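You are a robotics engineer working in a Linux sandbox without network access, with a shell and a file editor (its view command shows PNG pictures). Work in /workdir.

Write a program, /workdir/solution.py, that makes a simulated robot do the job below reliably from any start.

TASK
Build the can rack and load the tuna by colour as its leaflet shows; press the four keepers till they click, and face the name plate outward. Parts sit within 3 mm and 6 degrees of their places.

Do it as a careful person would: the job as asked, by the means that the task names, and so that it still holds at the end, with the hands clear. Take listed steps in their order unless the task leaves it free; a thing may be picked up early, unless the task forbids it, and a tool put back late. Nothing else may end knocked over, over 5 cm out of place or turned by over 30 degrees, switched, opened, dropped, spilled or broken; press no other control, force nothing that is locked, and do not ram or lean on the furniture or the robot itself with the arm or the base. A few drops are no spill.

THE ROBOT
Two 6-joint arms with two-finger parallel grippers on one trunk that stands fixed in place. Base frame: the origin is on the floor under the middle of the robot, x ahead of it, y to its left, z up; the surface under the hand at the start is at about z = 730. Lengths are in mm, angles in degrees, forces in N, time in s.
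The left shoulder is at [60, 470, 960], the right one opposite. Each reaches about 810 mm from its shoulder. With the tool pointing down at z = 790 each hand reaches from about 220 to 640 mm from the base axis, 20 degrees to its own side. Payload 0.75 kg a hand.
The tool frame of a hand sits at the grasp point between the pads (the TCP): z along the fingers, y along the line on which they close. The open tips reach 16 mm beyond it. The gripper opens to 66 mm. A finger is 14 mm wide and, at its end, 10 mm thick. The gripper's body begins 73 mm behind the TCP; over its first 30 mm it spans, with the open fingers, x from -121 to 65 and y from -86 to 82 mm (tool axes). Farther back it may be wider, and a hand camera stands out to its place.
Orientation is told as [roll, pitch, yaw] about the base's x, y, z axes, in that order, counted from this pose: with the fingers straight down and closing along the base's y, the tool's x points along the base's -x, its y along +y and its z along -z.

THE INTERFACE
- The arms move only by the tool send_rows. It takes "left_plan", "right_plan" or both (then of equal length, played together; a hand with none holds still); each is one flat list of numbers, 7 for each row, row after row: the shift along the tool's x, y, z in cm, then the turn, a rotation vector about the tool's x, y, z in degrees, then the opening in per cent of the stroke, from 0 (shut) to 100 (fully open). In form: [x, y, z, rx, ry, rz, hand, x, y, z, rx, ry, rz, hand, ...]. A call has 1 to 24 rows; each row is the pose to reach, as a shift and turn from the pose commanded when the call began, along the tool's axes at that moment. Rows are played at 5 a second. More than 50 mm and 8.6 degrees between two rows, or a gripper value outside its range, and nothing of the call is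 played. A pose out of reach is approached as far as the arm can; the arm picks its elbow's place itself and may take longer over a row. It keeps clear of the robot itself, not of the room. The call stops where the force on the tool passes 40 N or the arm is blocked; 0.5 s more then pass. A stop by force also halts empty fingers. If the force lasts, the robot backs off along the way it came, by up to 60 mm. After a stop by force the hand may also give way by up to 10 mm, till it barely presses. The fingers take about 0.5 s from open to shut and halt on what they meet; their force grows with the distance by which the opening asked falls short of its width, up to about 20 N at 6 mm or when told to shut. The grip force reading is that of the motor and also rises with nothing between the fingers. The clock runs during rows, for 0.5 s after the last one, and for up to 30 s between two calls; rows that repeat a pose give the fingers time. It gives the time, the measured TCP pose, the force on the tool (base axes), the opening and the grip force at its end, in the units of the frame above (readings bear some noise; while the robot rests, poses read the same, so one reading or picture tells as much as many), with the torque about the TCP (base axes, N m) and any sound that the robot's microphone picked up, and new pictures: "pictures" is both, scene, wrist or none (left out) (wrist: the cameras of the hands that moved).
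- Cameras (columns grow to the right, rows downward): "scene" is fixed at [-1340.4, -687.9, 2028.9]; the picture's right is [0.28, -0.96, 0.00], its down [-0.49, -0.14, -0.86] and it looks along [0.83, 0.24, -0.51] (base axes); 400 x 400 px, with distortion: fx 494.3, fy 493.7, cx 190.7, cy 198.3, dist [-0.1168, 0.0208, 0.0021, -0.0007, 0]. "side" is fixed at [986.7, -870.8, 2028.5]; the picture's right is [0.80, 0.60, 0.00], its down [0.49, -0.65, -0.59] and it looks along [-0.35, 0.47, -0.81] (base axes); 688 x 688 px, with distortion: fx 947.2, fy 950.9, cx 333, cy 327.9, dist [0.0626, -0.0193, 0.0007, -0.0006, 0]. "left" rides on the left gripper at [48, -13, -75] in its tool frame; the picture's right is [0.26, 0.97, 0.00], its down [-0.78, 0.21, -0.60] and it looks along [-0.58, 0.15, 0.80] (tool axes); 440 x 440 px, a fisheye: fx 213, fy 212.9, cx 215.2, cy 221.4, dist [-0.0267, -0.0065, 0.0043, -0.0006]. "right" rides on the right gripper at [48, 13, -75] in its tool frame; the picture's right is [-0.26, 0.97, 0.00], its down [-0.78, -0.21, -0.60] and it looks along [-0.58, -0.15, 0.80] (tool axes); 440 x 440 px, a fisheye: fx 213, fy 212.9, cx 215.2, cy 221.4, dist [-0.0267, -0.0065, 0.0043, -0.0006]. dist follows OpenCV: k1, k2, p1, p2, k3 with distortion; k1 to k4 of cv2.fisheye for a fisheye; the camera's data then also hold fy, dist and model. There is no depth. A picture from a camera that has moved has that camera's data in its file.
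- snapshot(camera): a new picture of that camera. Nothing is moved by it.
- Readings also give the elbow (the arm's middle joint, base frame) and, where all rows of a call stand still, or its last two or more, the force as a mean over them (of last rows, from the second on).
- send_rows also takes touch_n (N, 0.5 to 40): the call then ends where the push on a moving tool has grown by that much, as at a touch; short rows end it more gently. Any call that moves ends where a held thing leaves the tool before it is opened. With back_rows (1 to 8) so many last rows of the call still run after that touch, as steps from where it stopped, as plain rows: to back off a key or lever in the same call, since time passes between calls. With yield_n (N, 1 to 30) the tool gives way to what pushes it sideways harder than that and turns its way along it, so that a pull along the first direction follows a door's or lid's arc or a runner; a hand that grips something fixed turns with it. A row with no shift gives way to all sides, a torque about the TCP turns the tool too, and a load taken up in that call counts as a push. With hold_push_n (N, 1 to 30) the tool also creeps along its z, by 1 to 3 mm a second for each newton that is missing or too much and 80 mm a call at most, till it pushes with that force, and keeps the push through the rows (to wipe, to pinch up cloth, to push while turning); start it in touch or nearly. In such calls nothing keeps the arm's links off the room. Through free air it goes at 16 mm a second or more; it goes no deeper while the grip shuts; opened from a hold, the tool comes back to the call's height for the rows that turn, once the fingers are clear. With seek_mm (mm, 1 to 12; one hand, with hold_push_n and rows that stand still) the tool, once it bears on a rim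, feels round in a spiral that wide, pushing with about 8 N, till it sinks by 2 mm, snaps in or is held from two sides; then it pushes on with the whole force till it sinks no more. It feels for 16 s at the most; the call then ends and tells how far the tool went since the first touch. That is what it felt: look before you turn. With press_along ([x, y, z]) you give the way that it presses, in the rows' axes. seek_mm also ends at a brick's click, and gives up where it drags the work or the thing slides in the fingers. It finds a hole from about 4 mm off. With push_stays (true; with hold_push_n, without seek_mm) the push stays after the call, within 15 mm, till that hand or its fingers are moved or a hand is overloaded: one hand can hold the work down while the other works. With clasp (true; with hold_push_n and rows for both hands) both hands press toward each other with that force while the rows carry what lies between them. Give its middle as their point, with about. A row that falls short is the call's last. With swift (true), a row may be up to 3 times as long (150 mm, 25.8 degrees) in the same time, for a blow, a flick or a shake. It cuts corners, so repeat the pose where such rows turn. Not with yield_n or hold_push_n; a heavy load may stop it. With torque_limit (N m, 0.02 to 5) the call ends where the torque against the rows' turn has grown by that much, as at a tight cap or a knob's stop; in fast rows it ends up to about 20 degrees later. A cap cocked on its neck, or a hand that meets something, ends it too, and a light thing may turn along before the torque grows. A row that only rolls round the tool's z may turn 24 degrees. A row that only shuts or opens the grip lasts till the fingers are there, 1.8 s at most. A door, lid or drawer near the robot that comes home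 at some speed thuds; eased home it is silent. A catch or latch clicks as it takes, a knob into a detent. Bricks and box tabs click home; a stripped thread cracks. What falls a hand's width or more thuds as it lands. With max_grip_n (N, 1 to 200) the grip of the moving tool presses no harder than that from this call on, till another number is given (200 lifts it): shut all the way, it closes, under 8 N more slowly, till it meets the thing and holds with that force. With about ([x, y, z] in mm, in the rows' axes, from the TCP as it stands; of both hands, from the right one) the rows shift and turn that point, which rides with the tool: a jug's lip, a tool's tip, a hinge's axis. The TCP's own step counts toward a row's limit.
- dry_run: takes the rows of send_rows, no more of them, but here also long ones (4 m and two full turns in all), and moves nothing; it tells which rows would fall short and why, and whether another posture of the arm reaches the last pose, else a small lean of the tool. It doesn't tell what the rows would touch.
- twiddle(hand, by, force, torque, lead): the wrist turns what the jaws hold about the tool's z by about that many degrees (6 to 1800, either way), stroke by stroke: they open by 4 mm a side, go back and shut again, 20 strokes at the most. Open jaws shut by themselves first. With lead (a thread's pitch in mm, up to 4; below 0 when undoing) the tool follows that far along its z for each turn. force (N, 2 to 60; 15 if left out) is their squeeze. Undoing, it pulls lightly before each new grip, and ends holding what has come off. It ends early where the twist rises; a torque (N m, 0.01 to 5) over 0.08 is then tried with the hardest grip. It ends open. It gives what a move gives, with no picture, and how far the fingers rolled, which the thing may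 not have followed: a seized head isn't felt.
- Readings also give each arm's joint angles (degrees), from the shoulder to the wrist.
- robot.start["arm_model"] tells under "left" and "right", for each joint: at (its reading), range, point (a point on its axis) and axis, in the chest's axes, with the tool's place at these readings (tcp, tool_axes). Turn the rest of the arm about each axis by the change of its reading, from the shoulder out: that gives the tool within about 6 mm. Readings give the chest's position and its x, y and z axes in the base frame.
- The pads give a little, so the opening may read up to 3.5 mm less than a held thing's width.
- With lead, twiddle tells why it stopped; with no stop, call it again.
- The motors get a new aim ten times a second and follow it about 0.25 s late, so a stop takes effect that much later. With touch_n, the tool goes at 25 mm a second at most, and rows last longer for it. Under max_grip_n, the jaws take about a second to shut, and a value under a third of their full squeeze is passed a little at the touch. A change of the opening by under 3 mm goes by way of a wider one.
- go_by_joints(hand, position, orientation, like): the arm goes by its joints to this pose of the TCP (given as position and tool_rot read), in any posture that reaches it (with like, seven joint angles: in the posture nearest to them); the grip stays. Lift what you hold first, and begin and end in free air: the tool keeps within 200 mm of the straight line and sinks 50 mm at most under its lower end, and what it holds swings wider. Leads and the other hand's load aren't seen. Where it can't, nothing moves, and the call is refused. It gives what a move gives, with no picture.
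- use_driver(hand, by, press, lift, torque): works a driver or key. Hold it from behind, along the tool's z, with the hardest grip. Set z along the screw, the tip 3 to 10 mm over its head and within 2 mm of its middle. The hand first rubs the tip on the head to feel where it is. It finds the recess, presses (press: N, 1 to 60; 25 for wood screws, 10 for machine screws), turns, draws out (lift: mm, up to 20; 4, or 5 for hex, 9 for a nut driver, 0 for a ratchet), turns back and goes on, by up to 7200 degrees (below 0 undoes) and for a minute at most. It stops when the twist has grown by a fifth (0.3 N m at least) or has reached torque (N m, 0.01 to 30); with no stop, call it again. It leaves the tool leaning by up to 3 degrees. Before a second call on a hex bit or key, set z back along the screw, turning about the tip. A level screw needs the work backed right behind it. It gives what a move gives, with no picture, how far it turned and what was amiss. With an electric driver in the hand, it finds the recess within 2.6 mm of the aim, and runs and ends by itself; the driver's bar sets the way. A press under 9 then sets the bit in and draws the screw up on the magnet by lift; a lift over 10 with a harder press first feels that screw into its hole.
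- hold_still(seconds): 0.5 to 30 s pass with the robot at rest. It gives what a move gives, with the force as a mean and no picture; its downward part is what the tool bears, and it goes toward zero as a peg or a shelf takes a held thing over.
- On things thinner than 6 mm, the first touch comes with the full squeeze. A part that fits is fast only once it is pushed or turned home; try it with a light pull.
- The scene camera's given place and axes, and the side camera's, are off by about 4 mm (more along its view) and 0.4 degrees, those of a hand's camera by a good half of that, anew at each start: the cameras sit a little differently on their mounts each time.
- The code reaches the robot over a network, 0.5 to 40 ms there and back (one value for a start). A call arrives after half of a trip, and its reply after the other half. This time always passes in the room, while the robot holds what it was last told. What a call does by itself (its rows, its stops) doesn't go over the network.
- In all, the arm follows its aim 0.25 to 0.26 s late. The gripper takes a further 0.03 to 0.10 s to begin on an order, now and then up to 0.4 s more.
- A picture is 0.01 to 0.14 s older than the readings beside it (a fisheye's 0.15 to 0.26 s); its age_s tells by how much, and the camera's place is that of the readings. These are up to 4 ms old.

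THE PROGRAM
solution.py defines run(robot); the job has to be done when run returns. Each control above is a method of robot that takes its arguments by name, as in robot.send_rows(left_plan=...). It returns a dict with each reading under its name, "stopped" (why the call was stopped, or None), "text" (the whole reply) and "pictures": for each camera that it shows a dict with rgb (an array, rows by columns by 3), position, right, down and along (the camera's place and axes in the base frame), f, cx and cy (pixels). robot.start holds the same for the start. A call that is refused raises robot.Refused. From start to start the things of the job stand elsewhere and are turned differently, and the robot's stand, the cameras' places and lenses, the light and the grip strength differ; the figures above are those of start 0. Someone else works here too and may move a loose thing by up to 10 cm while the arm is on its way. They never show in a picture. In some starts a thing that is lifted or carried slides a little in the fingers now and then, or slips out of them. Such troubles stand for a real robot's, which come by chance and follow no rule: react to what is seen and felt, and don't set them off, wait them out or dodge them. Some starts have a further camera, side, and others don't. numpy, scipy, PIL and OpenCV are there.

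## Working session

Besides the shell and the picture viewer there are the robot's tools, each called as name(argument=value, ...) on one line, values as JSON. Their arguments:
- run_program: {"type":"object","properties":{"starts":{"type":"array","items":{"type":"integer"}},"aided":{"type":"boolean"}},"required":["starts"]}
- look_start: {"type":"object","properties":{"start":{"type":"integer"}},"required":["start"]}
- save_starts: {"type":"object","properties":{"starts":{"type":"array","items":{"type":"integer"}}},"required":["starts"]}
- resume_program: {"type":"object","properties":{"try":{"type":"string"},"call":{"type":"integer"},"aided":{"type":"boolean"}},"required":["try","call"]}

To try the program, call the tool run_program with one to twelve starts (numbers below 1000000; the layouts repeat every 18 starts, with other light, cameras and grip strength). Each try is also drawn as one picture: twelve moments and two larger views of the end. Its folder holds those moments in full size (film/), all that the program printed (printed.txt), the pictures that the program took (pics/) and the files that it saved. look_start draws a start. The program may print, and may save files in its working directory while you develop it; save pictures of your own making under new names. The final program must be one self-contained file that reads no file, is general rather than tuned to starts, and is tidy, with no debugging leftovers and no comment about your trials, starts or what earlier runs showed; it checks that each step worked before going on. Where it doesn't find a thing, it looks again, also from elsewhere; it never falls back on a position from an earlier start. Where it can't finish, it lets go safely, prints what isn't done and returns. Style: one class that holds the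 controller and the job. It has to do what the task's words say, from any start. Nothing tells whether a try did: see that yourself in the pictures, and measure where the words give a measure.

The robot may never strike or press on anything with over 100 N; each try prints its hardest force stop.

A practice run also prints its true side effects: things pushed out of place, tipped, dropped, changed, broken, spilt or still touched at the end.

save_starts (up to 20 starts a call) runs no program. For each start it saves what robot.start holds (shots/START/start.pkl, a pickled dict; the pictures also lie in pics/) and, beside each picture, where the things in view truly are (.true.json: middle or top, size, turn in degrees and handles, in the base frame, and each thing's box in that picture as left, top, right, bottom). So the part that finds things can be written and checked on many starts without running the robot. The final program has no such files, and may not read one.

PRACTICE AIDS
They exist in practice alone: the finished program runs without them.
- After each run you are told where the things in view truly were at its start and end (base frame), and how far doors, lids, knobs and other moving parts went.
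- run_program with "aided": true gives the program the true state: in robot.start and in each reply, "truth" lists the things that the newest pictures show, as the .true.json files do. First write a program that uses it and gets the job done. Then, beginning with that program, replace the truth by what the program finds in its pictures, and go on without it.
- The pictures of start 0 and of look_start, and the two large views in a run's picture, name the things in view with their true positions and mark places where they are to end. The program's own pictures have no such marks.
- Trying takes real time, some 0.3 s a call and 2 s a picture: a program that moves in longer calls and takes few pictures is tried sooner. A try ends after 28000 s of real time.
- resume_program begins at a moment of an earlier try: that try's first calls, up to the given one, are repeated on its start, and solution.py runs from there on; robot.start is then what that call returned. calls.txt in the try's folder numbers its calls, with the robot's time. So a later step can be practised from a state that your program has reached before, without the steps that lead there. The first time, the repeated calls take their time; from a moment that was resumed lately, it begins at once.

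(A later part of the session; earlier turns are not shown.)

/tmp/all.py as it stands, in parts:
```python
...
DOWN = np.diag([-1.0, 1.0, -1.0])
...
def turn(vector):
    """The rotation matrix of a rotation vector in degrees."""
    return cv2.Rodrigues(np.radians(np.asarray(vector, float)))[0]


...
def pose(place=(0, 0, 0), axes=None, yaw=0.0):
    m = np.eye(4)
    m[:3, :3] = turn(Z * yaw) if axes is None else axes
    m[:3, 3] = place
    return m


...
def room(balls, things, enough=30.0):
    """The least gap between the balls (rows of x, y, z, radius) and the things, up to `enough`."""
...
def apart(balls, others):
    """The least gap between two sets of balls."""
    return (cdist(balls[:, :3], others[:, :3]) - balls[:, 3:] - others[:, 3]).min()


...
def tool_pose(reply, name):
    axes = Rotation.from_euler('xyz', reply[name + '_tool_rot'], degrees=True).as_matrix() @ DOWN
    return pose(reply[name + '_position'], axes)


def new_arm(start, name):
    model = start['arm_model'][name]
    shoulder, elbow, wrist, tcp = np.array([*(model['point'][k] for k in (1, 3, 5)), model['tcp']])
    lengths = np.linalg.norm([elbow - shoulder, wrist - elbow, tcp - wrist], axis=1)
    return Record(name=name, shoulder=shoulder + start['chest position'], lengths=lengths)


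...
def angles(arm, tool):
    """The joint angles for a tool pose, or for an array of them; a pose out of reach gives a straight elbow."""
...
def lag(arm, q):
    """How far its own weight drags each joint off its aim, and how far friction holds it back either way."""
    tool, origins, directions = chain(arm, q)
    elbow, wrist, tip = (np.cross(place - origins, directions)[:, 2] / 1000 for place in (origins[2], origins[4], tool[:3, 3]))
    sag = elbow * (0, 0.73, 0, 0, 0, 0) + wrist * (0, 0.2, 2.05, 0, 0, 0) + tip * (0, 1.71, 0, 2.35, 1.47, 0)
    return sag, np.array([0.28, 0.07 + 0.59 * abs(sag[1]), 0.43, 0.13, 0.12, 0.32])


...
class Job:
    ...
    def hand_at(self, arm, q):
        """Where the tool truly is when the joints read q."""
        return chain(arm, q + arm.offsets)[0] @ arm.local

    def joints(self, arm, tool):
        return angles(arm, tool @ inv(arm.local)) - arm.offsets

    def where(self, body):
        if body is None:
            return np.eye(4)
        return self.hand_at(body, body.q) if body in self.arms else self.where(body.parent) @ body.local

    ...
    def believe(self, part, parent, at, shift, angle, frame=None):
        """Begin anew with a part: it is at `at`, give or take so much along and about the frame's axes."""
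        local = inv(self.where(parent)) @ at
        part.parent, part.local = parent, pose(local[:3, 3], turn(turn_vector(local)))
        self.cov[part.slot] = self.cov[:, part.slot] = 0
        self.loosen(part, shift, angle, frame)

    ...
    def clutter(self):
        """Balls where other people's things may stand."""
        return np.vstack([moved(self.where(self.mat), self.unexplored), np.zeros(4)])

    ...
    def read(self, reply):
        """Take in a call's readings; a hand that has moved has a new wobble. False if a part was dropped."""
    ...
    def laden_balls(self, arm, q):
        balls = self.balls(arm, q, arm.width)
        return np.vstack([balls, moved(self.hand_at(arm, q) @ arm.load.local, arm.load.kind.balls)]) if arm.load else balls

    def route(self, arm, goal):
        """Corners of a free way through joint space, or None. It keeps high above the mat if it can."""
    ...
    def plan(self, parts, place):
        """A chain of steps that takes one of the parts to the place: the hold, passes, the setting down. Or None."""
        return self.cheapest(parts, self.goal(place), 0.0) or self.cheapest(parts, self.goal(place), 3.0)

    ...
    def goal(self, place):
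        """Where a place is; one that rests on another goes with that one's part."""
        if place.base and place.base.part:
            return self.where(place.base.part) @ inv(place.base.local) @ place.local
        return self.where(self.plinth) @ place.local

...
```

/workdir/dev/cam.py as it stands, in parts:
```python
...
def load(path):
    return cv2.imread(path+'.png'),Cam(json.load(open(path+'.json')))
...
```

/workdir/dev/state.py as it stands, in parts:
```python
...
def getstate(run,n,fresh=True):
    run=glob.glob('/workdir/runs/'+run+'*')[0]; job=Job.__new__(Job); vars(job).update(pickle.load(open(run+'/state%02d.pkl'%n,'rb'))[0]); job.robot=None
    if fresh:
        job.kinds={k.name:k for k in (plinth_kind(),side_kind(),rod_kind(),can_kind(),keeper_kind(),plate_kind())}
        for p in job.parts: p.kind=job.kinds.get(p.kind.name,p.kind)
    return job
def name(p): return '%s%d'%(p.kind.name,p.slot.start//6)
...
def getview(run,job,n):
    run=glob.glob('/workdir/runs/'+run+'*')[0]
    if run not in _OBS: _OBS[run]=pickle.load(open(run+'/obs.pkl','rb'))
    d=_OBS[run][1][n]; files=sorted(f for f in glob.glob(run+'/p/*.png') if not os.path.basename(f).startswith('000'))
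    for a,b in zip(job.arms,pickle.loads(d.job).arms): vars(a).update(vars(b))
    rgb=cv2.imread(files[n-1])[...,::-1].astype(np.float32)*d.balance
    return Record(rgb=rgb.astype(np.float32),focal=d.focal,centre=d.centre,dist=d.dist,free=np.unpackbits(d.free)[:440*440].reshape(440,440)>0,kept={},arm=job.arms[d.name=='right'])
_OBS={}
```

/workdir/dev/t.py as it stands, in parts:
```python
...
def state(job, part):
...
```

View /workdir/v/a.png

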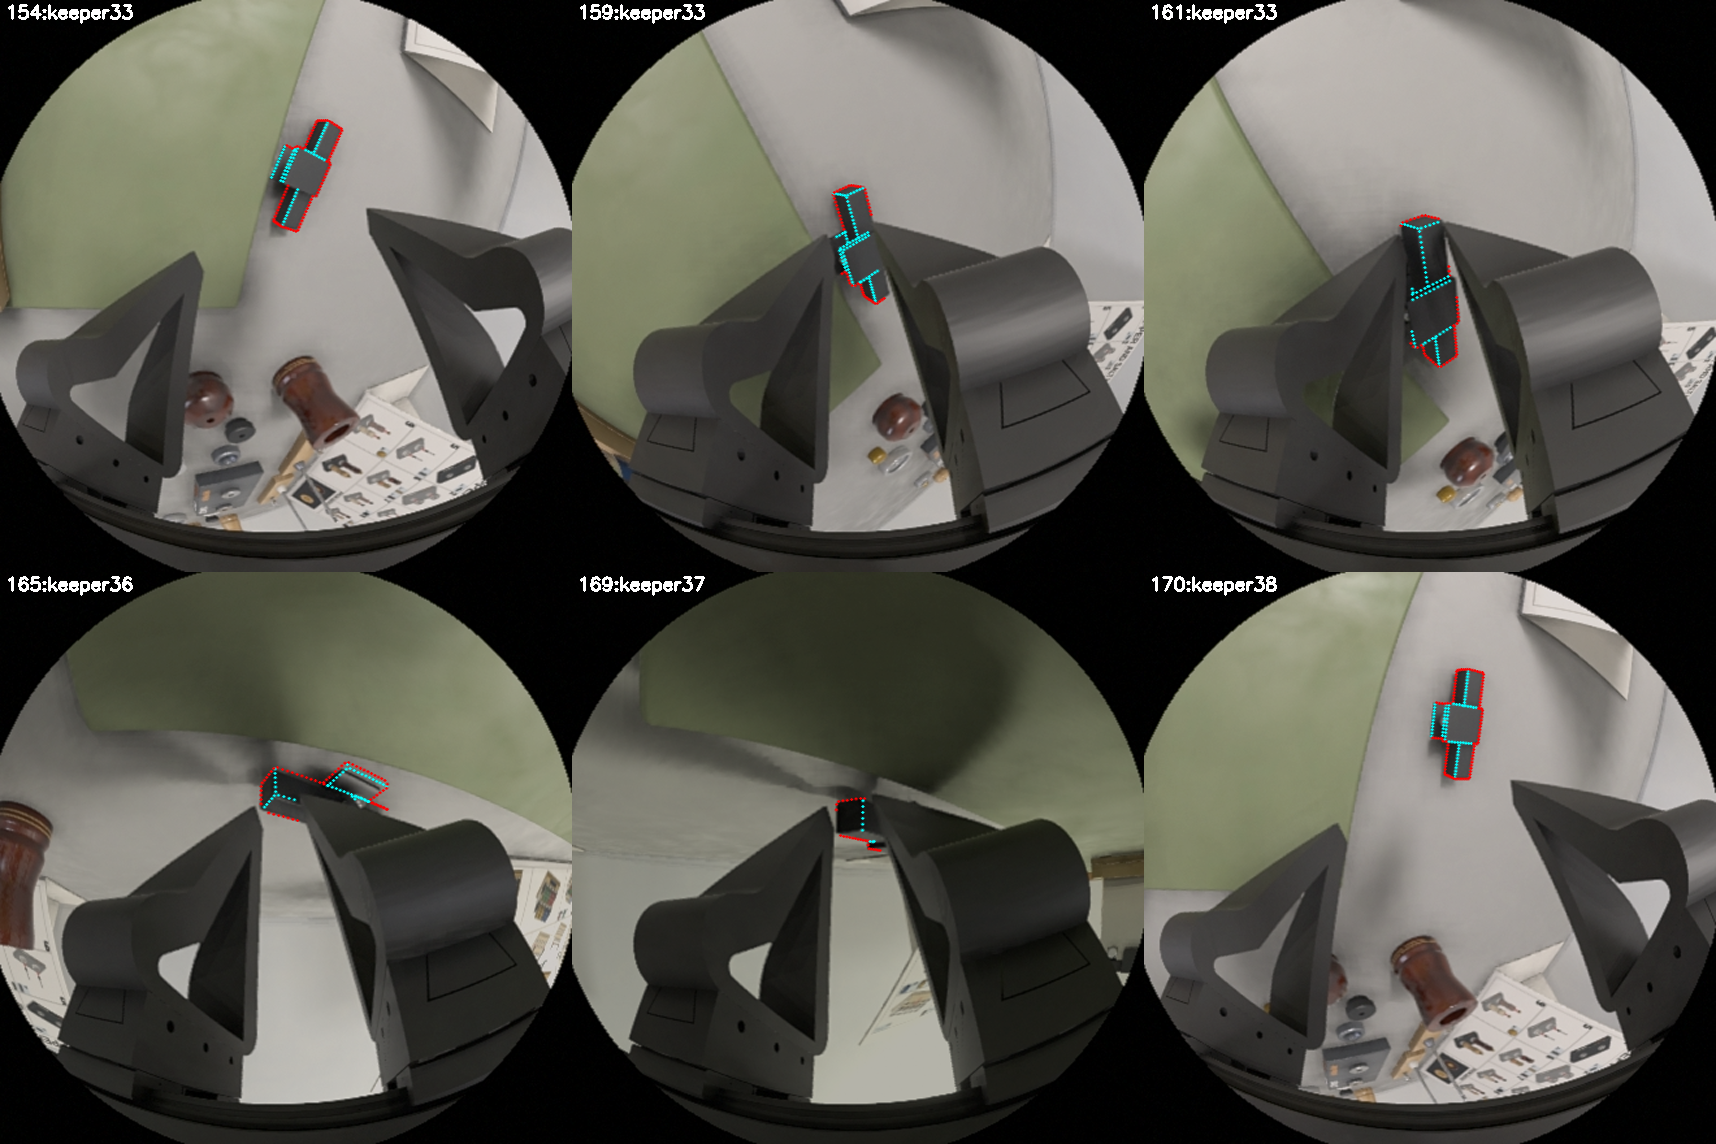

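```bash
cd /workdir; python dev/lg.py 015_start130 132 275 | grep -v "^.* pick\|grab" | cut -c1-125 | head -90
```

```text
132/48 check R rod28 0.81 @(-0.4 -0.6 -0.7)(0 0 -0.2) errP (0.7 0.7 -0.7) tilt 113
132/48 judge R rod28 OK
132/48 fill #3rod
132/48 plan -> [L(0 25 0) c4.4 p6.0, L(0 25 0) c2.8 p22.0] [13s cpu]
134/49 check L rod26 0.78 errP (-1.6 -0.8 0.4) tilt 0
137/50 check L rod26 0.70 errP (-1.6 -0.7 0.4) tilt 0
141/51 check L rod26 0.71 errP (-1.6 -0.7 0.3) tilt 0
144/52 check L rod26 0.84 errP (-1.7 -0.4 0.8) tilt 0
144/52 plan -> [L(0 25 -0) c0 p, L(0 25 -0) c0.8 p22.0]
144/52 put rod26 #3rod L(0 25 -0) c0.8 p22.0
148/53 check L rod26 0.83 @(1.2 0.4 34.6)(0 0 -0.2) errP (-1.6 1.7 -0.5) tilt 60
150/54 check L rod26 0.75 @(0.2 -0.7 18.6)(-0.3 0 -0.2) errP (-1.7 1.5 -0.4) tilt 60
152/55 check L rod26 0.76 @(0.4 -1.0 19.0)(-0.3 0 0.0) errP (-1.4 1.3 0) tilt 60
154/56 check L rod26 0.83 @(1.5 1.6 16.5)(0.1 0 0.0) errP (-1.4 1.8 0.5) tilt 60
155/56 seat L [2] -> True left (-1.1 -2.2 1.4)F(0 -0 2) push 0
156/57 check L rod26 0.86 @(-1.2 -2.3 1.3)(-0.4 0 0) errP (-1.1 1.8 0.3) tilt 60
158/58 check L rod26 0.79 @(-0.7 1.7 17.0)(0.2 0 -0.1) errP (-1.6 0.9 0) tilt 60
159/58 seat L [2] -> True left (-0.3 -1.5 -0.1)F(-4 3 4) push 0
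160/59 check L rod26 0.85 @(-0.6 -2.0 -0.3)(0.2 0 0.1) errP (-1.5 1.2 -0.3) tilt 60
162/60 check L rod26 0.84 @(1.6 0.9 14.5)(0.2 0 0.3) errP (-2.3 1.1 0.5) tilt 60
164/61 check L rod26 0.69 @(-0.1 -0.7 13.8)(0.3 0 -0.2) errP (-2.0 0.5 -0.2) tilt 59
165/61 seat L [2] -> True left (-1.3 -4.3 1.1)F(-3 3 3) push 0
166/62 check L rod26 0.85 @(-1.2 -5.1 1.1)(-0.1 0 0) errP (-2.1 1.1 0.1) tilt 60 MISSrod28
168/63 check L rod26 0.83 @(1.3 1.6 16.0)(0 0 0.2) errP (-1.6 0.8 0.0) tilt 60
169/63 seat L [2] -> True left (-1.8 -3.6 0.4)F(-2 2 4) push 0
170/64 check L rod26 0.85 @(-1.3 -3.1 0.2)(0 0 0.2) errP (-2.2 1.1 0.2) tilt 60
171/64 plan -> [L(0 24 -1) c0 p, L(0 24 -1) c4.6 p22.0]
171/64 put rod26 #3rod L(0 24 -1) c4.6 p22.0
173/65 check L rod26 0.85 @(2.0 1.2 33.5)(0.2 0 0.1) errP (-1.9 0.4 0.4) tilt 59
175/66 check L rod26 0.72 @(-1.2 0.2 11.3)(0.3 0 -0.1) errP (-2.1 1.4 0.2) tilt 59 MISSrod28
177/67 check L rod26 0.76 @(1.3 2.1 14.6)(0.2 0 0.4) errP (-2.6 1.3 0.5) tilt 60 MISSrod28
179/68 check L rod26 0.79 @(-0.4 0.2 16.8)(-0.1 0 0.1) errP (-2.3 1.4 -0.2) tilt 60
180/68 seat L [2] -> True left (-1.4 -3.6 2.4)F(-1 2 2) push 0
181/69 check L rod26 0.71 @(-1.8 -4.1 2.4)(0.1 0 0.3) errP (-2.7 1.1 0.4) tilt 59
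183/70 check L rod26 0.73 @(0.4 1.0 16.3)(0.1 0 0.1) errP (-2.5 1.2 0.2) tilt 59
184/70 seat L [2] -> True left (-1.8 -3.3 0.9)F(-4 5 5) push 0
185/71 check L rod26 0.78 @(-1.5 -3.2 0.8)(-0.2 0 0.1) errP (-2.4 1.0 -0.2) tilt 59
187/72 check L rod26 0.74 @(0.7 0.2 15.6)(0.3 0 0.1) errP (-2.1 0.4 -0.4) tilt 59
188/72 seat L [2] -> True left (-2.1 -3.1 0.8)F(-1 1 2) push 0
189/73 check L rod26 0.76 @(-1.7 -3.5 0.7)(-0.1 0 0.1) errP (-1.6 1.7 -0.4) tilt 59
191/74 check L rod26 0.71 @(0.2 -1.0 15.4)(0.2 0 -0.1) errP (-1.7 1.2 0.3) tilt 59
192/74 seat L [2] -> True left (-0.8 -4.2 7.0)F(-3 2 4) push 0
193/75 check L rod26 0.66 @(0.6 -4.2 6.6)(-0.1 0 0.2) errP (-1.3 1.0 -0.4) tilt 59
194/75 plan -> [L(0 25 -1) c0 p, R(0 25 0) c3.3 p16, R(0 25 0) c1.9 p22.0]
194/75 hand_over rod26 R(0 25 0) c3.3 p16
197/76 check L rod26 0.78 errP (-1.2 -0.6 0.3) tilt 108
200/77 check R rod26 0.64 errP (-0.2 -1.0 1.3) tilt 108
202/78 check R rod26 0.64 errP (-0.1 -0.7 0.9) tilt 108
204/79 check R rod26 0.62 errP (-0.1 -0.7 1.4) tilt 108
209/80 check R rod26 0.70 errP (-0.3 0 1.5) tilt 108
209/80 plan -> [R(0 24 -1) c0 p, R(0 24 -1) c0 p22.0]
209/80 put rod26 #3rod R(0 24 -1) c0 p22.0
211/81 check R rod26 0.65 @(0.2 0.1 32.4)(0.2 0 -0.1) errP (-0.7 0.4 -1.6) tilt 142
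213/82 check R rod26 0.69 @(-0.1 0 17.2)(-0.1 0 0.2) errP (0 -0.8 -0.8) tilt 142
214/82 seat R [2] -> True left (-0.7 1.1 -0.1)F(-0 -0 3) push 0
215/83 check R rod26 0.71 @(-0.5 0.8 0.0)(0 0 -0.1) errP (0.5 0 0.0) tilt 141
219/84 check R rod26 0.76 @(-0.5 -0.3 -1.2)(-0.2 0 -0.5) errP (0.6 -1.1 -1.2) tilt 135
219/84 judge R rod26 OK
219/84 fill #4rod
219/84 plan -> [L(0 25 0) c4.4 p6.0, L(0 25 0) c3.2 p22.0] [9s cpu]
222/85 check L rod27 0.81 errP (-1.8 -0.8 0.3) tilt 0
224/86 check L rod27 0.72 errP (-1.8 -0.8 0.1) tilt 0
226/87 check L rod27 0.65 errP (-1.8 -0.8 0.1) tilt 0
229/88 check L rod27 0.77 errP (-1.0 -0.7 0.8) tilt 1
229/88 plan -> [L(-0 25 0) c0 p, L(-0 25 0) c1.4 p22.0]
229/88 put rod27 #4rod L(-0 25 0) c1.4 p22.0
232/89 check L rod27 0.76 @(2.9 -0.5 30.2)(3.0 0 2.5) errP (-1.1 -0.4 0.2) tilt 40
234/90 check L rod27 0.75 @(0.3 0.9 16.5)(-0.1 0 0.0) errP (-0.7 -0.1 0.5) tilt 40
235/90 seat L [2] -> True left (0.2 -3.0 3.5)F(-3 6 1) push 0
236/91 check L rod27 0.71 @(0.1 -3.7 4.5)(-1.6 0 -0.4) errP (0.1 -0.7 -0.5) tilt 40 MISSrod28 MISSrod26
238/92 check L rod27 0.73 @(0 -1.2 18.1)(-0.5 0 -0.5) errP (0 -1.2 0.0) tilt 40
239/92 seat L [2] -> True left (0.2 -2.9 1.7)F(-3 5 2) push 0
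240/93 check L rod27 0.72 @(0.2 -3.0 1.9)(-0.5 0 -0.1) errP (0.2 -1.0 -0.1) tilt 40 MISSrod28 MISSrod26
242/94 check L rod27 0.75 @(-0.9 -0.9 14.9)(0.3 0 -0.2) errP (0 -0.9 -0.1) tilt 39 MISSrod28 MISSrod26
243/94 seat L [2] -> True left (0.9 -1.5 1.7)F(-2 2 2) push 0
244/95 check L rod27 0.76 @(0.9 -2.0 1.8)(-0.5 0 -0.1) errP (-0.1 -1.0 -0.2) tilt 40 MISSrod28 MISSrod26
246/96 check L rod27 0.75 @(0.4 0.5 16.5)(-0.3 0 -0.2) errP (0.3 -0.5 0.5) tilt 40
247/96 seat L [2] -> True left (-0.4 -2.3 0.7)F(-3 6 2) push 0
248/97 check L rod27 0.72 @(0 -1.9 1.0)(-0.5 0 0) errP (-0.1 -0.9 -0.1) tilt 40 MISSrod28 MISSrod26
252/98 check L rod27 0.77 @(0.2 -2.3 0.4)(0.1 0 0.3) errP (0.2 -0.3 0.4) tilt 45
252/98 judge L rod27 OK
252/98 fill #5rod
252/98 plan -> [L(0 25 0) c4.5 p6.0, L(0 25 0) c2.1 p22.0]
254/99 check L rod22 0.75 errP (0 -1.4 0.2) tilt 0
257/100 check L rod22 0.71 errP (-0.1 -1.1 0.3) tilt 0
260/101 check L rod22 0.70 errP (0 -0.8 0.4) tilt 0
263/102 check L rod22 0.78 errP (-0.4 -0.6 1.1) tilt 0
263/102 plan -> [L(-0 24 -1) c0 p, L(-0 24 -1) c0.2 p22.0]
263/102 put rod22 #5rod L(-0 24 -1) c0.2 p22.0
265/103 check L rod22 0.78 @(-3.3 -0.3 34.5)(-0.2 0 0) errP (-0.4 -0.6 -0.6) tilt 31 MISSrod28 MISSrod26
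```

```bash
cd /workdir; export OMP_NUM_THREADS=1; cat > /tmp/q.py <<'E'
exec(open('/workdir/dev/state.py').read())
run=sys.argv[1]; a,b=int(sys.argv[2]),int(sys.argv[3]); name=sys.argv[4]
start,rec=pickle.load(open(glob.glob('/workdir/runs/'+run+'*')[0]+'/rec.pkl','rb')); arm=new_arm(start,name); aim=None; q0=None
for i,(n,k,r) in enumerate(rec):
    if n=='go_by_joints' and k['hand']==name: aim=pose(k['position'],Rotation.from_euler('xyz',k['orientation'],degrees=True).as_matrix()@DOWN)
    if n=='send_rows' and name+'_plan' in k:
        rows=np.reshape(k[name+'_plan'],(-1,7)); prev=aim; aim=aim@pose(rows[-1,:3]*10,turn(rows[-1,3:6])); q=angles(arm,tool_pose(r,name)); qa=angles(arm,aim); sag,play=lag(arm,q)
        if a<=i+1<=b: print(i+1,len(rows),'q',q.round(1),'dq',(q-q0).round(2),'daim',(qa-angles(arm,prev)).round(2),'lag',(qa+sag-q).round(2))
        q0=q
print(play)
E
python /tmp/q.py 015_start130 147 192 left
```

```text
147 2 q [-48.2  71.7  36.6  61.   25.7   6.3] dq [-0.79  1.57 -1.16  4.3  -1.4  -4.04] daim [-0.98  1.9  -1.83  2.95 -0.72 -2.73] lag [-0.27  0.81 -0.28  0.6   0.09 -0.77]
149 3 q [-48.3  73.3  36.6  64.6  25.    2.2] dq [-0.12  1.66  0.01  3.65 -0.77 -4.16] daim [-0.17  1.86 -0.11  3.37 -0.65 -3.87] lag [-0.32  1.01 -0.41  0.32  0.19 -0.48]
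151 2 q [-48.4  73.4  36.6  66.1  25.1   0.8] dq [-0.1   0.13 -0.02  1.49  0.16 -1.4 ] daim [ 0.01  0.07 -0.04 -0.05  0.25  0.08] lag [-0.21  0.95 -0.42 -1.21  0.27  1.  ]
153 2 q [-48.1  73.5  36.6  64.4  25.1   2.6] dq [ 0.29  0.01  0.01 -1.7  -0.05  1.79] daim [ 0.59  0.03 -0.01 -0.32 -0.03  0.72] lag [ 0.08  0.97 -0.44  0.16  0.3  -0.08]
155 16 q [-48.5  75.4  36.1  68.5  24.6  -2.1] dq [-0.42  1.91 -0.5   4.12 -0.44 -4.69] daim [-0.59  1.9  -0.36  3.04 -0.76 -3.77] lag [-0.09  0.97 -0.31 -0.92 -0.04  0.85]
157 3 q [-48.2  72.8  37.8  66.   24.8   1. ] dq [ 0.31 -2.51  1.71 -2.5   0.15  3.13] daim [ 0.6  -3.95  1.3  -2.94  0.67  3.68] lag [ 0.2  -0.48 -0.72 -1.36  0.5   1.4 ]
159 16 q [-48.4  75.5  36.   68.3  24.5  -1.5] dq [-0.15  2.63 -1.76  2.25 -0.34 -2.49] daim [ 0.02  3.97 -1.22  3.13 -0.86 -3.86] lag [ 0.38  0.88 -0.18 -0.48 -0.04  0.03]
161 3 q [-48.   73.7  36.7  65.6  24.5   1.5] dq [ 0.36 -1.81  0.67 -2.7   0.08  2.97] daim [ 0.11 -3.9   1.24 -3.06  0.33  3.82] lag [ 0.12 -1.22  0.39 -0.84  0.22  0.88]
163 2 q [-48.   73.6  36.8  64.3  24.1   2.9] dq [ 0.01 -0.07  0.06 -1.26 -0.41  1.39] daim [-0.51 -0.08  0.13  0.06 -0.58 -0.05] lag [-0.4  -1.23  0.46  0.49  0.06 -0.57]
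165 16 q [-48.3  75.6  35.6  67.7  23.7  -0.9] dq [-0.34  2.03 -1.15  3.35 -0.44 -3.8 ] daim [ 0.03  3.89 -1.17  3.22 -0.56 -3.87] lag [-0.02  0.64  0.44  0.36 -0.08 -0.64]
167 3 q [-47.7  73.   37.8  66.1  23.3   0.9] dq [ 0.63 -2.63  2.22 -1.61 -0.35  1.79] daim [ 0.79 -4.27  2.02 -2.42 -0.19  3.15] lag [ 0.13 -1.02  0.24 -0.44  0.09  0.72]
169 15 q [-48.1  75.1  36.8  68.6  23.   -2. ] dq [-0.4   2.13 -1.1   2.52 -0.36 -2.82] daim [-0.53  3.87 -1.14  3.38 -0.7  -4.04] lag [ 0.    0.74  0.19  0.41 -0.26 -0.49]
171 4 q [-48.1  72.8  36.9  63.5  23.9   3.9] dq [-0.03 -2.28  0.14 -5.11  0.93  5.9 ] daim [-0.34 -4.23  0.65 -4.79  1.18  5.45] lag [-0.31 -1.21  0.71  0.73  0.02 -0.94]
172 3 q [-47.5  71.2  37.9  61.5  23.5   5.9] dq [ 0.63 -1.65  1.02 -1.97 -0.42  1.98] daim [ 0.95 -1.75  1.17 -1.79 -0.57  2.1 ] lag [ 0.02 -1.31  0.87  0.92 -0.12 -0.82]
174 3 q [-47.7  73.1  38.5  66.8  22.5   0.2] dq [-0.24  1.92  0.56  5.31 -1.   -5.69] daim [-0.58  3.81  0.04  4.16 -0.75 -4.87] lag [-0.33  0.57  0.34 -0.22  0.11 -0.  ]
176 2 q [-47.6  73.   38.2  66.2  22.9   0.8] dq [ 0.17 -0.15 -0.28 -0.57  0.37  0.57] daim [ 0.58 -2.07 -0.92 -0.34  0.18  0.75] lag [ 0.09 -1.34 -0.29  0.01 -0.08  0.17]
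178 2 q [-47.7  72.7  38.4  66.6  22.6   0.2] dq [-0.15 -0.26  0.25  0.4  -0.27 -0.55] daim [-0.56 -0.01  0.85  0.23 -0.32 -0.59] lag [-0.33 -1.1   0.31 -0.16 -0.12  0.13]
180 15 q [-47.9  74.7  37.5  70.   21.8  -3.4] dq [-0.18  1.99 -0.91  3.39 -0.81 -3.63] daim [ 0.57  3.97 -1.32  3.1  -0.48 -3.38] lag [ 0.41  0.88 -0.1  -0.45  0.19  0.39]
182 3 q [-47.2  72.3  39.3  67.4  20.9  -0.4] dq [ 0.68 -2.36  1.81 -2.66 -0.84  3.  ] daim [ 0.32 -4.25  2.08 -2.21 -0.84  2.78] lag [ 0.05 -1.02  0.18  0.    0.2   0.17]
184 15 q [-47.6  74.4  38.7  72.6  20.2  -6.1] dq [-0.34  2.03 -0.61  5.26 -0.69 -5.72] daim [-0.52  3.9  -1.12  4.07 -0.72 -4.75] lag [-0.12  0.85 -0.34 -1.19  0.15  1.13]
186 3 q [-47.1  72.4  39.5  68.4  20.2  -1.1] dq [ 0.44 -1.97  0.76 -4.28 -0.03  4.97] daim [ 0.63 -3.96  1.34 -3.54  0.09  4.22] lag [ 0.07 -1.14  0.25 -0.45  0.29  0.39]
188 15 q [-47.5  74.3  39.1  73.7  19.7  -7. ] dq [-0.39  1.87 -0.43  5.31 -0.55 -5.85] daim [-0.53  3.88 -1.14  4.1  -0.89 -4.77] lag [-0.07  0.88 -0.47 -1.66 -0.08  1.46]
190 3 q [-47.1  72.4  39.7  69.2  19.6  -2. ] dq [ 0.4  -1.88  0.63 -4.49 -0.1   4.99] daim [ 0.74 -4.23  1.89 -3.04 -0.16  3.71] lag [ 0.27 -1.47  0.8  -0.21 -0.12  0.18]
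192 16 q [-47.2  73.5  39.6  74.4  18.6  -7.6] dq [-0.06  1.15 -0.09  5.23 -0.93 -5.61] daim [ 0.05  3.82 -1.03  4.3  -0.54 -4.98] lag [ 0.39  1.2  -0.15 -1.14  0.24  0.81]
[0.28 0.48 0.43 0.13 0.12 0.32]
```

```bash
cd /workdir; export OMP_NUM_THREADS=1; python dev/lg.py 015_start135 44 58 | cut -c1-140; python /tmp/q.py 015_start135 47 57 right | cut -c1-170; echo; python dev/lg.py 015_start138 251 275 | cut -c1-140;  python dev/lg.py 015_start138 336 400 | cut -c1-140
```

```text
47/15 check R side21 0.80 errP (0.7 -0.3 0.4) tilt 88
47/15 plan -> [R(38 0 70) c0 p, R(38 0 70) c0.2 p22.0]
47/15 put side21 #0side R(38 0 70) c0.2 p22.0
51/16 check R side21 0.86 @(2.6 -0.1 31.2)(-0.2 -1.9 -0.1) errP (0.4 0.2 0.7) tilt 3
53/17 check R side21 0.91 @(0.4 2.6 19.6)(0.4 1.9 -0.3) errP (-3.9 -0.5 -4.9) tilt 1
53/17 glide R (582 -211 845) -> False
53/17 glide R (584 -209 867) -> False
53/17 plan -> [R(37 -0 71) c0 p, R(37 -0 71) c4.6 p22.0]
53/17 put side21 #0side R(37 -0 71) c4.6 p22.0
55/18 check R side21 0.91 @(-5.1 -5.3 27.6)(-0.6 0.9 0.1) errP (-0.1 0.2 -0.8) tilt 1
55/18 glide R (582 -211 845) -> False
56/18 plan -> [R(37 -0 71) c0 p, L(-43 4 21) c5.9 p16, R(14 0 42) c4.5 p16, R(14 0 42) c0.7 p22.0]
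56/18 hand_over side21 L(-43 4 21) c5.9 p16
58/19 check R side21 0.66 errP (-0.4 0 0.0) tilt 40
48 24 q [ 43.1  50.7  61.1 -75.1  68.3 -51. ] dq [-15.04   3.86 -26.99  65.66  17.59  66.08] daim [-14.87   5.12 -28.12  66.33  17.09  66.1 ] lag [-0.27  0.64 -0.63  0.47
49 24 q [28.  54.9 32.8 -7.1 85.9 16.3] dq [-15.18   4.19 -28.26  67.98  17.67  67.38] daim [-15.28   3.97 -27.84  68.09  17.39  67.48] lag [-0.37  0.45 -0.17  0.25 -0.16
50 9 q [26.3 67.8 25.2  0.1 88.4 23.4] dq [-1.64 12.9  -7.62  7.19  2.49  7.08] daim [-1.59 12.4  -6.49  7.13  1.88  7.03] lag [-0.33 -0.01  0.97  0.12 -0.81  0.33]
52 3 q [ 25.5  79.8   4.3   2.4 101.3  22.9] dq [ -0.88  12.   -20.93   2.3   12.86  -0.51] daim [ -0.79  11.44 -19.62   2.22  12.81  -1.27] lag [-0.24 -0.54  2.28  0.03 
54 3 q [25.6 71.4 19.   1.2 94.3 22.6] dq [ 0.2  -8.35 14.69 -1.16 -6.95 -0.35] daim [ 0.83 -8.64 11.25 -1.35 -5.77 -0.17] lag [ 0.39 -0.85 -1.16 -0.14  0.31 -0.25]
56 4 q [25.7 71.7 15.4  1.  98.2 22.6] dq [ 0.04  0.32 -3.56 -0.17  3.85  0.08] daim [-0.12  1.96 -4.36 -0.    4.45  0.66] lag [ 0.23  0.79 -1.97  0.02  0.91  0.33]
57 18 q [26.8 49.4 55.9 47.4 67.2 67.5] dq [  1.14 -22.29  40.51  46.36 -31.01  44.85] daim [  1.21 -23.92  42.53  46.85 -31.99  44.9 ] lag [ 0.31 -0.91  0.04  0.21 -0.05
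[0.28 0.48 0.43 0.13 0.12 0.32]

251/96 check L ke26 0.75 @(0.7 0 -0.8)(0 0.2 0.2)
251/96 judge L ke26 OK
251/96 fill #7ke
251/96 plan -> [R(0 0 3) c1.9 p22.0, R(0 0 3) c2.1 p22.0] [19s cpu]
251/96 pick R(0 0 3) c1.9 p22.0
253/97 check R ke27 0.76
255/98 check R ke27 0.69
257/99 check R ke27 0.66
258/99 grab ke27 R(0 0 3) c1.9 p22.0 -> True width 17.5
260/100 check R ke27 0.69
260/100 plan -> [R(-1 -0 4) c0 p, R(-1 -0 4) c1.4 p22.0]
260/100 put ke27 #7ke R(-1 -0 4) c1.4 p22.0
260/100 travel R (624 -171 881) -> False
260/100 plan -> [R(-1 -0 4) c0 p, R(-1 -0 4) c5.4 p22.0]
260/100 put ke27 #7ke R(-1 -0 4) c5.4 p22.0
260/100 travel R (624 -171 881) -> False
260/100 plan -> [R(-1 -0 4) c0 p, L(26 0 0) c3.4 p16, R(0 0 3) c3.6 p16, R(0 0 3) c1.0 p22.0]
260/100 hand_over ke27 L(26 0 0) c3.4 p16
265/101 check R ke27 0.81
268/102 check L ke27 0.65
270/103 check L ke27 0.58
272/104 check L ke27 0.67
273/104 grab ke27 L(26 0 0) c3.4 p16 -> True width 11.7
336/127 check L ke28 0.78 @(0.3 -0.8 0.3)(-0.7 -0.1 0.7)
336/127 judge L ke28 OK
336/127 fill #9ke
336/127 plan -> [R(0 0 3) c9.4 p6.0, R(0 0 3) c0.8 p22.0] [14s cpu]
336/127 inspect ke16
338/128 forget ke16
338/128 disc ke -> [ke29] (644 -243 754)0.79
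338/128 plan -> [R(0 0 3) c8.8 p6.0, R(0 0 3) c0.8 p22.0] [15s cpu]
338/128 pick R(0 0 3) c8.8 p6.0
340/129 check R ke29 0.63
342/130 check R ke29 0.69
346/131 check R ke29 0.56
350/131 grab ke29 R(0 0 3) c8.8 p6.0 -> True width 16.7
351/131 !! send_rows stopped in row 4 (right hand): the held thing left the tool; the commanded pose is now the measured one []
351/131 lose R
351/131 glide R (653 -234 806) -> False
351/131 inspect ke29
354/132 forget ke29
354/132 disc ke -> [ke30] (646 -225 750)0.74
354/132 plan -> [R(26 3 6) c13.2 p6.0, L(28 2 6) c3.4 p16, R(0 0 3) c3.7 p16, R(0 0 3) c0.8 p22.0]
354/132 pick R(26 3 6) c13.2 p6.0
356/133 check R ke30 0.65
360/134 check R ke30 0.74
364/135 check R ke30 0.80
370/135 grab ke30 R(26 3 6) c13.2 p6.0 -> False width 19.7
370/135 inspect ke30
372/136 forget ke30
372/136 disc ke -> [ke31] (648 -220 750)0.78
372/136 plan -> [R(26 3 6) c17.1 p6.0, L(27 2 6) c3.2 p16, R(0 0 3) c3.8 p16, R(0 0 3) c0.8 p22.0]
372/136 pick R(26 3 6) c17.1 p6.0
375/137 check R ke31 -> False share 0.78
376/137 grab ke31 R(26 3 6) c17.1 p6.0 -> False width 17.3
376/137 inspect ke31
378/138 forget ke31
378/138 disc ke -> [ke32] (612 -254 750)0.78
378/138 plan -> [R(25 3 6) c10.2 p6.0, L(27 3 6) c3.1 p16, R(0 0 3) c3.9 p16, R(0 0 3) c0.9 p22.0]
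378/138 pick R(25 3 6) c10.2 p6.0
380/139 check R ke32 0.52
382/140 check R ke32 0.69
386/141 check R ke32 0.71
388/141 grab ke32 R(25 3 6) c10.2 p6.0 -> True width 11.1
390/142 check R ke32 0.83
390/142 plan -> [R(25 3 6) c0 p, L(27 2 6) c3.3 p16, R(0 0 3) c3.8 p16, R(0 0 3) c0.9 p22.0]
390/142 hand_over ke32 L(27 2 6) c3.3 p16
394/143 check R ke32 0.90
397/144 check L ke32 0.66
399/145 check L ke32 0.68
```

```bash
cd /workdir; export OMP_NUM_THREADS=1; cat > /tmp/q2.py <<'E'
exec(open('/workdir/dev/state.py').read())
job=getstate('015_start138',7); getview('015_start138',job,100); R=job.arms[1]
d=_OBS[glob.glob('/workdir/runs/015_start138')[0]][1][100]
part=[p for p in job.parts if name(p)=='keeper27'][0]; at=[a for t,s,a in d.parts if t=='keeper27'][0]
job.believe(part,R,at,1,1); R.load=part; part.width=18.4; part.refused=0
pl=job.plan([part],job.places[7]); s=pl[1]; tool=job.goal(job.places[7])@pose(34*Z)@s.tool; goal=job.joints(R,tool)
print(R.q,goal,job.arms[0].q,job.where(job.arms[0])[:3,3],len(job.unexplored)); print(job.route(R,goal))
things=job.things()
for q in np.linspace(R.q,goal,9):
    b=job.laden_balls(R,q); print(q.round(),job.hand_at(R,q)[:3,3].round(),round(room(b,things),1),round(apart(b,job.clutter()),1),round(apart(b,job.laden_balls(job.arms[0],job.arms[0].q))))
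E
python /tmp/q2.py
```

```text
[ 5.34 54.17 65.98 -3.53 46.86  7.04] [30.14 73.23 11.52 -7.3  82.33 28.19] [-48.98  62.09  43.04  46.19  49.86 110.03] [576.31  51.67 885.79] 0
[array([ 5.34, 54.17, 65.98, -3.53, 46.86,  7.04]), array([30.14, 67.23, 13.32, -7.3 , 82.33, 28.19]), array([30.14, 73.23, 11.52, -7.3 , 82.33, 28.19])]
[ 5. 54. 66. -4. 47.  7.] [ 612. -427.  793.] 18.9 1061.5 315
[ 8. 57. 59. -4. 51. 10.] [ 627. -396.  803.] 30.0 1065.9 287
[12. 59. 52. -4. 56. 12.] [ 638. -364.  814.] 30.0 1069.1 258
[15. 61. 46. -5. 60. 15.] [ 646. -332.  825.] 30.0 1071.3 227
[18. 64. 39. -5. 65. 18.] [ 649. -299.  836.] 30.0 1072.4 196
[21. 66. 32. -6. 69. 20.] [ 649. -266.  847.] 30.0 1072.4 165
[24. 68. 25. -6. 73. 23.] [ 644. -233.  859.] 30.0 1071.4 133
[27. 71. 18. -7. 78. 26.] [ 636. -201.  870.] 13.4 1069.3 101
[30. 73. 12. -7. 82. 28.] [ 623. -171.  881.] 22.0 1066.2 69
```

```bash
cd /workdir; python dev/lg.py 015_start131 388 420 | cut -c1-140; python dev/lg.py 015_start133 225 275 | grep -v check | cut -c1-140; python dev/lg.py 015_start131 274 310 | cut -c1-140
```

```text
388/151 grab can10 R(0 0 23) c1.6 p22.0 -> True width 32.3
390/152 check R can10 0.99 errP (-3.8 2.3 -0.2) tilt 90
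390/152 plan -> [R(1 0 23) c0 p, R(1 0 23) c1.7 p6.0]
390/152 put can10 #12can R(1 0 23) c1.7 p6.0
392/153 check R can10 0.90 @(3.4 -1.0 44.7)(-0.3 0 -0.1) errP (2.9 -1.8 0.4) tilt 90
394/154 check R can10 0.94 @(3.5 -1.1 27.0)(0 0 -0.2) errP (3.9 -0.9 1.8) tilt 90
396/155 check R can10 0.96 @(2.0 -1.7 27.0)(0 0 -0.2) errP (3.5 -1.5 1.7) tilt 90
398/156 check R can10 0.98 @(1.5 -1.4 26.8)(-0.1 0 -0.2) errP (3.9 -1.2 1.6) tilt 90
399/156 seat R [2] -> True left (1.1 -1.8 1.2)F(2 2 2) push 0
400/157 check R can10 1.00 @(1.0 -1.8 1.2)(0 0 0.0) errP (3.4 -1.6 1.0) tilt 90
402/158 check R can10 0.99 @(0.1 -2.4 28.5)(-0.1 0 -0.2) errP (3.5 -2.2 0.2) tilt 90
404/159 check R can10 0.99 @(1.8 0.4 26.5)(-0.2 0 -0.2) errP (4.2 -1.4 1.3) tilt 90
405/159 seat R [2] -> True left (0.5 -1.6 1.8)F(-1 -4 2) push 0
406/160 check R can10 0.99 @(0.6 -1.6 1.8)(-0.3 0 -0.2) errP (4.0 -1.4 1.6) tilt 90
410/161 check R can10 0.91 @(1.6 -3.2 -1.0)(-0.4 0 0.6) errP (3.0 -2.1 -0.2) tilt 90
416/164 judge R can10 REJECTED
416/164 plan -> [L(0 0 23) c8.1 p6.0, L(0 0 23) c3.4 p6.0] [9s cpu]
416/164 pick L(0 0 23) c8.1 p6.0
419/165 check L can10 0.83 @(0.7 -2.9 -1.1)(-0.4 0 0) errP (2.1 -1.7 -0.3) tilt 90
225/89 judge R ke28 OK
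225/89 fill #8ke
225/89 plan -> [R(25 0 8) c3.3 p22.0, L(0 0 3) c5.2 p16, L(0 0 3) c1.7 p22.0] [23s cpu]
225/89 inspect ke18
227/90 forget ke18
227/90 disc ke -> [ke29] (577 -276 753)0.70
227/90 plan -> [R(25 0 8) c2.8 p15.0, L(0 0 3) c5.1 p16, L(0 0 3) c1.7 p22.0] [19s cpu]
227/90 pick R(25 0 8) c2.8 p15.0
234/93 grab ke29 R(25 0 8) c2.8 p15.0 -> True width 11.6
236/94 plan -> [R(24 0 5) c0 p, L(0 0 3) c5.4 p16, L(0 0 3) c1.7 p22.0]
236/94 hand_over ke29 L(0 0 3) c5.4 p16
246/97 grab ke29 L(0 0 3) c5.4 p16 -> True width 18.1
252/98 plan -> [L(2 -0 1) c0 p, R(28 0 6) c3.5 p16, L(0 0 3) c3.6 p16, L(0 0 3) c1.0 p22.0]
252/98 hand_over ke29 R(28 0 6) c3.5 p16
262/102 grab ke29 R(28 0 6) c3.5 p16 -> True width 11.4
266/103 plan -> [R(29 -0 5) c0 p, L(0 0 3) c3.5 p16, L(0 0 3) c0.9 p22.0]
266/103 hand_over ke29 L(0 0 3) c3.5 p16
275/107 grab ke29 L(0 0 3) c3.5 p16 -> True width 17.9
274/106 check L ke27 0.65 @(-0.2 0.7 0.6)(-0.3 -0.5 -0.5)
274/106 judge L ke27 OK
274/106 fill #9ke
274/106 plan -> [R(0 0 3) c6.4 p6.0, R(0 0 3) c1.0 p22.0]
274/106 inspect ke17
276/107 forget ke17
276/107 disc ke -> [ke28] (708 -378 739)0.89
276/107 plan -> [R(0 0 3) c7.8 p6.0, R(0 0 3) c1.0 p22.0]
276/107 pick R(0 0 3) c7.8 p6.0
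278/108 check R ke28 -> False share 0.89
279/108 grab ke28 R(0 0 3) c7.8 p6.0 -> False width 24.2
279/108 inspect ke28
281/109 forget ke28
281/109 disc ke -> [ke29] (733 -444 740)0.82
281/109 plan -> [R(0 0 3) c15.3 p6.0, R(0 0 3) c0.9 p22.0]
281/109 pick R(0 0 3) c15.3 p6.0
284/110 check R ke29 0.86
286/111 check R ke29 0.94
286/111 glide R (728 -446 750) -> False
287/111 grab ke29 R(0 0 3) c15.3 p6.0 -> False width 24.6
287/111 inspect ke29
289/112 forget ke29
289/112 disc ke -> [ke30] (732 -441 739)0.88
289/112 plan -> [R(26 0 8) c14.7 p15.0, L(28 0 1) c3.2 p16, R(0 0 3) c3.6 p16, R(0 0 3) c0.8 p22.0]
289/112 pick R(26 0 8) c14.7 p15.0
291/113 check R ke30 0.75
293/114 check R ke30 0.82
295/115 check R ke30 0.86
296/115 grab ke30 R(26 0 8) c14.7 p15.0 -> True width 11.6
298/116 check R ke30 0.81
298/116 plan -> [R(28 -0 8) c0 p, L(28 0 1) c3.2 p16, R(0 0 3) c3.6 p16, R(0 0 3) c0.8 p22.0]
298/116 hand_over ke30 L(28 0 1) c3.2 p16
302/117 check R ke30 0.82
304/118 check L ke30 0.50
306/119 check L ke30 0.63
308/120 check L ke30 0.62
310/120 grab ke30 L(28 0 1) c3.2 p16 -> True width 11.3
```

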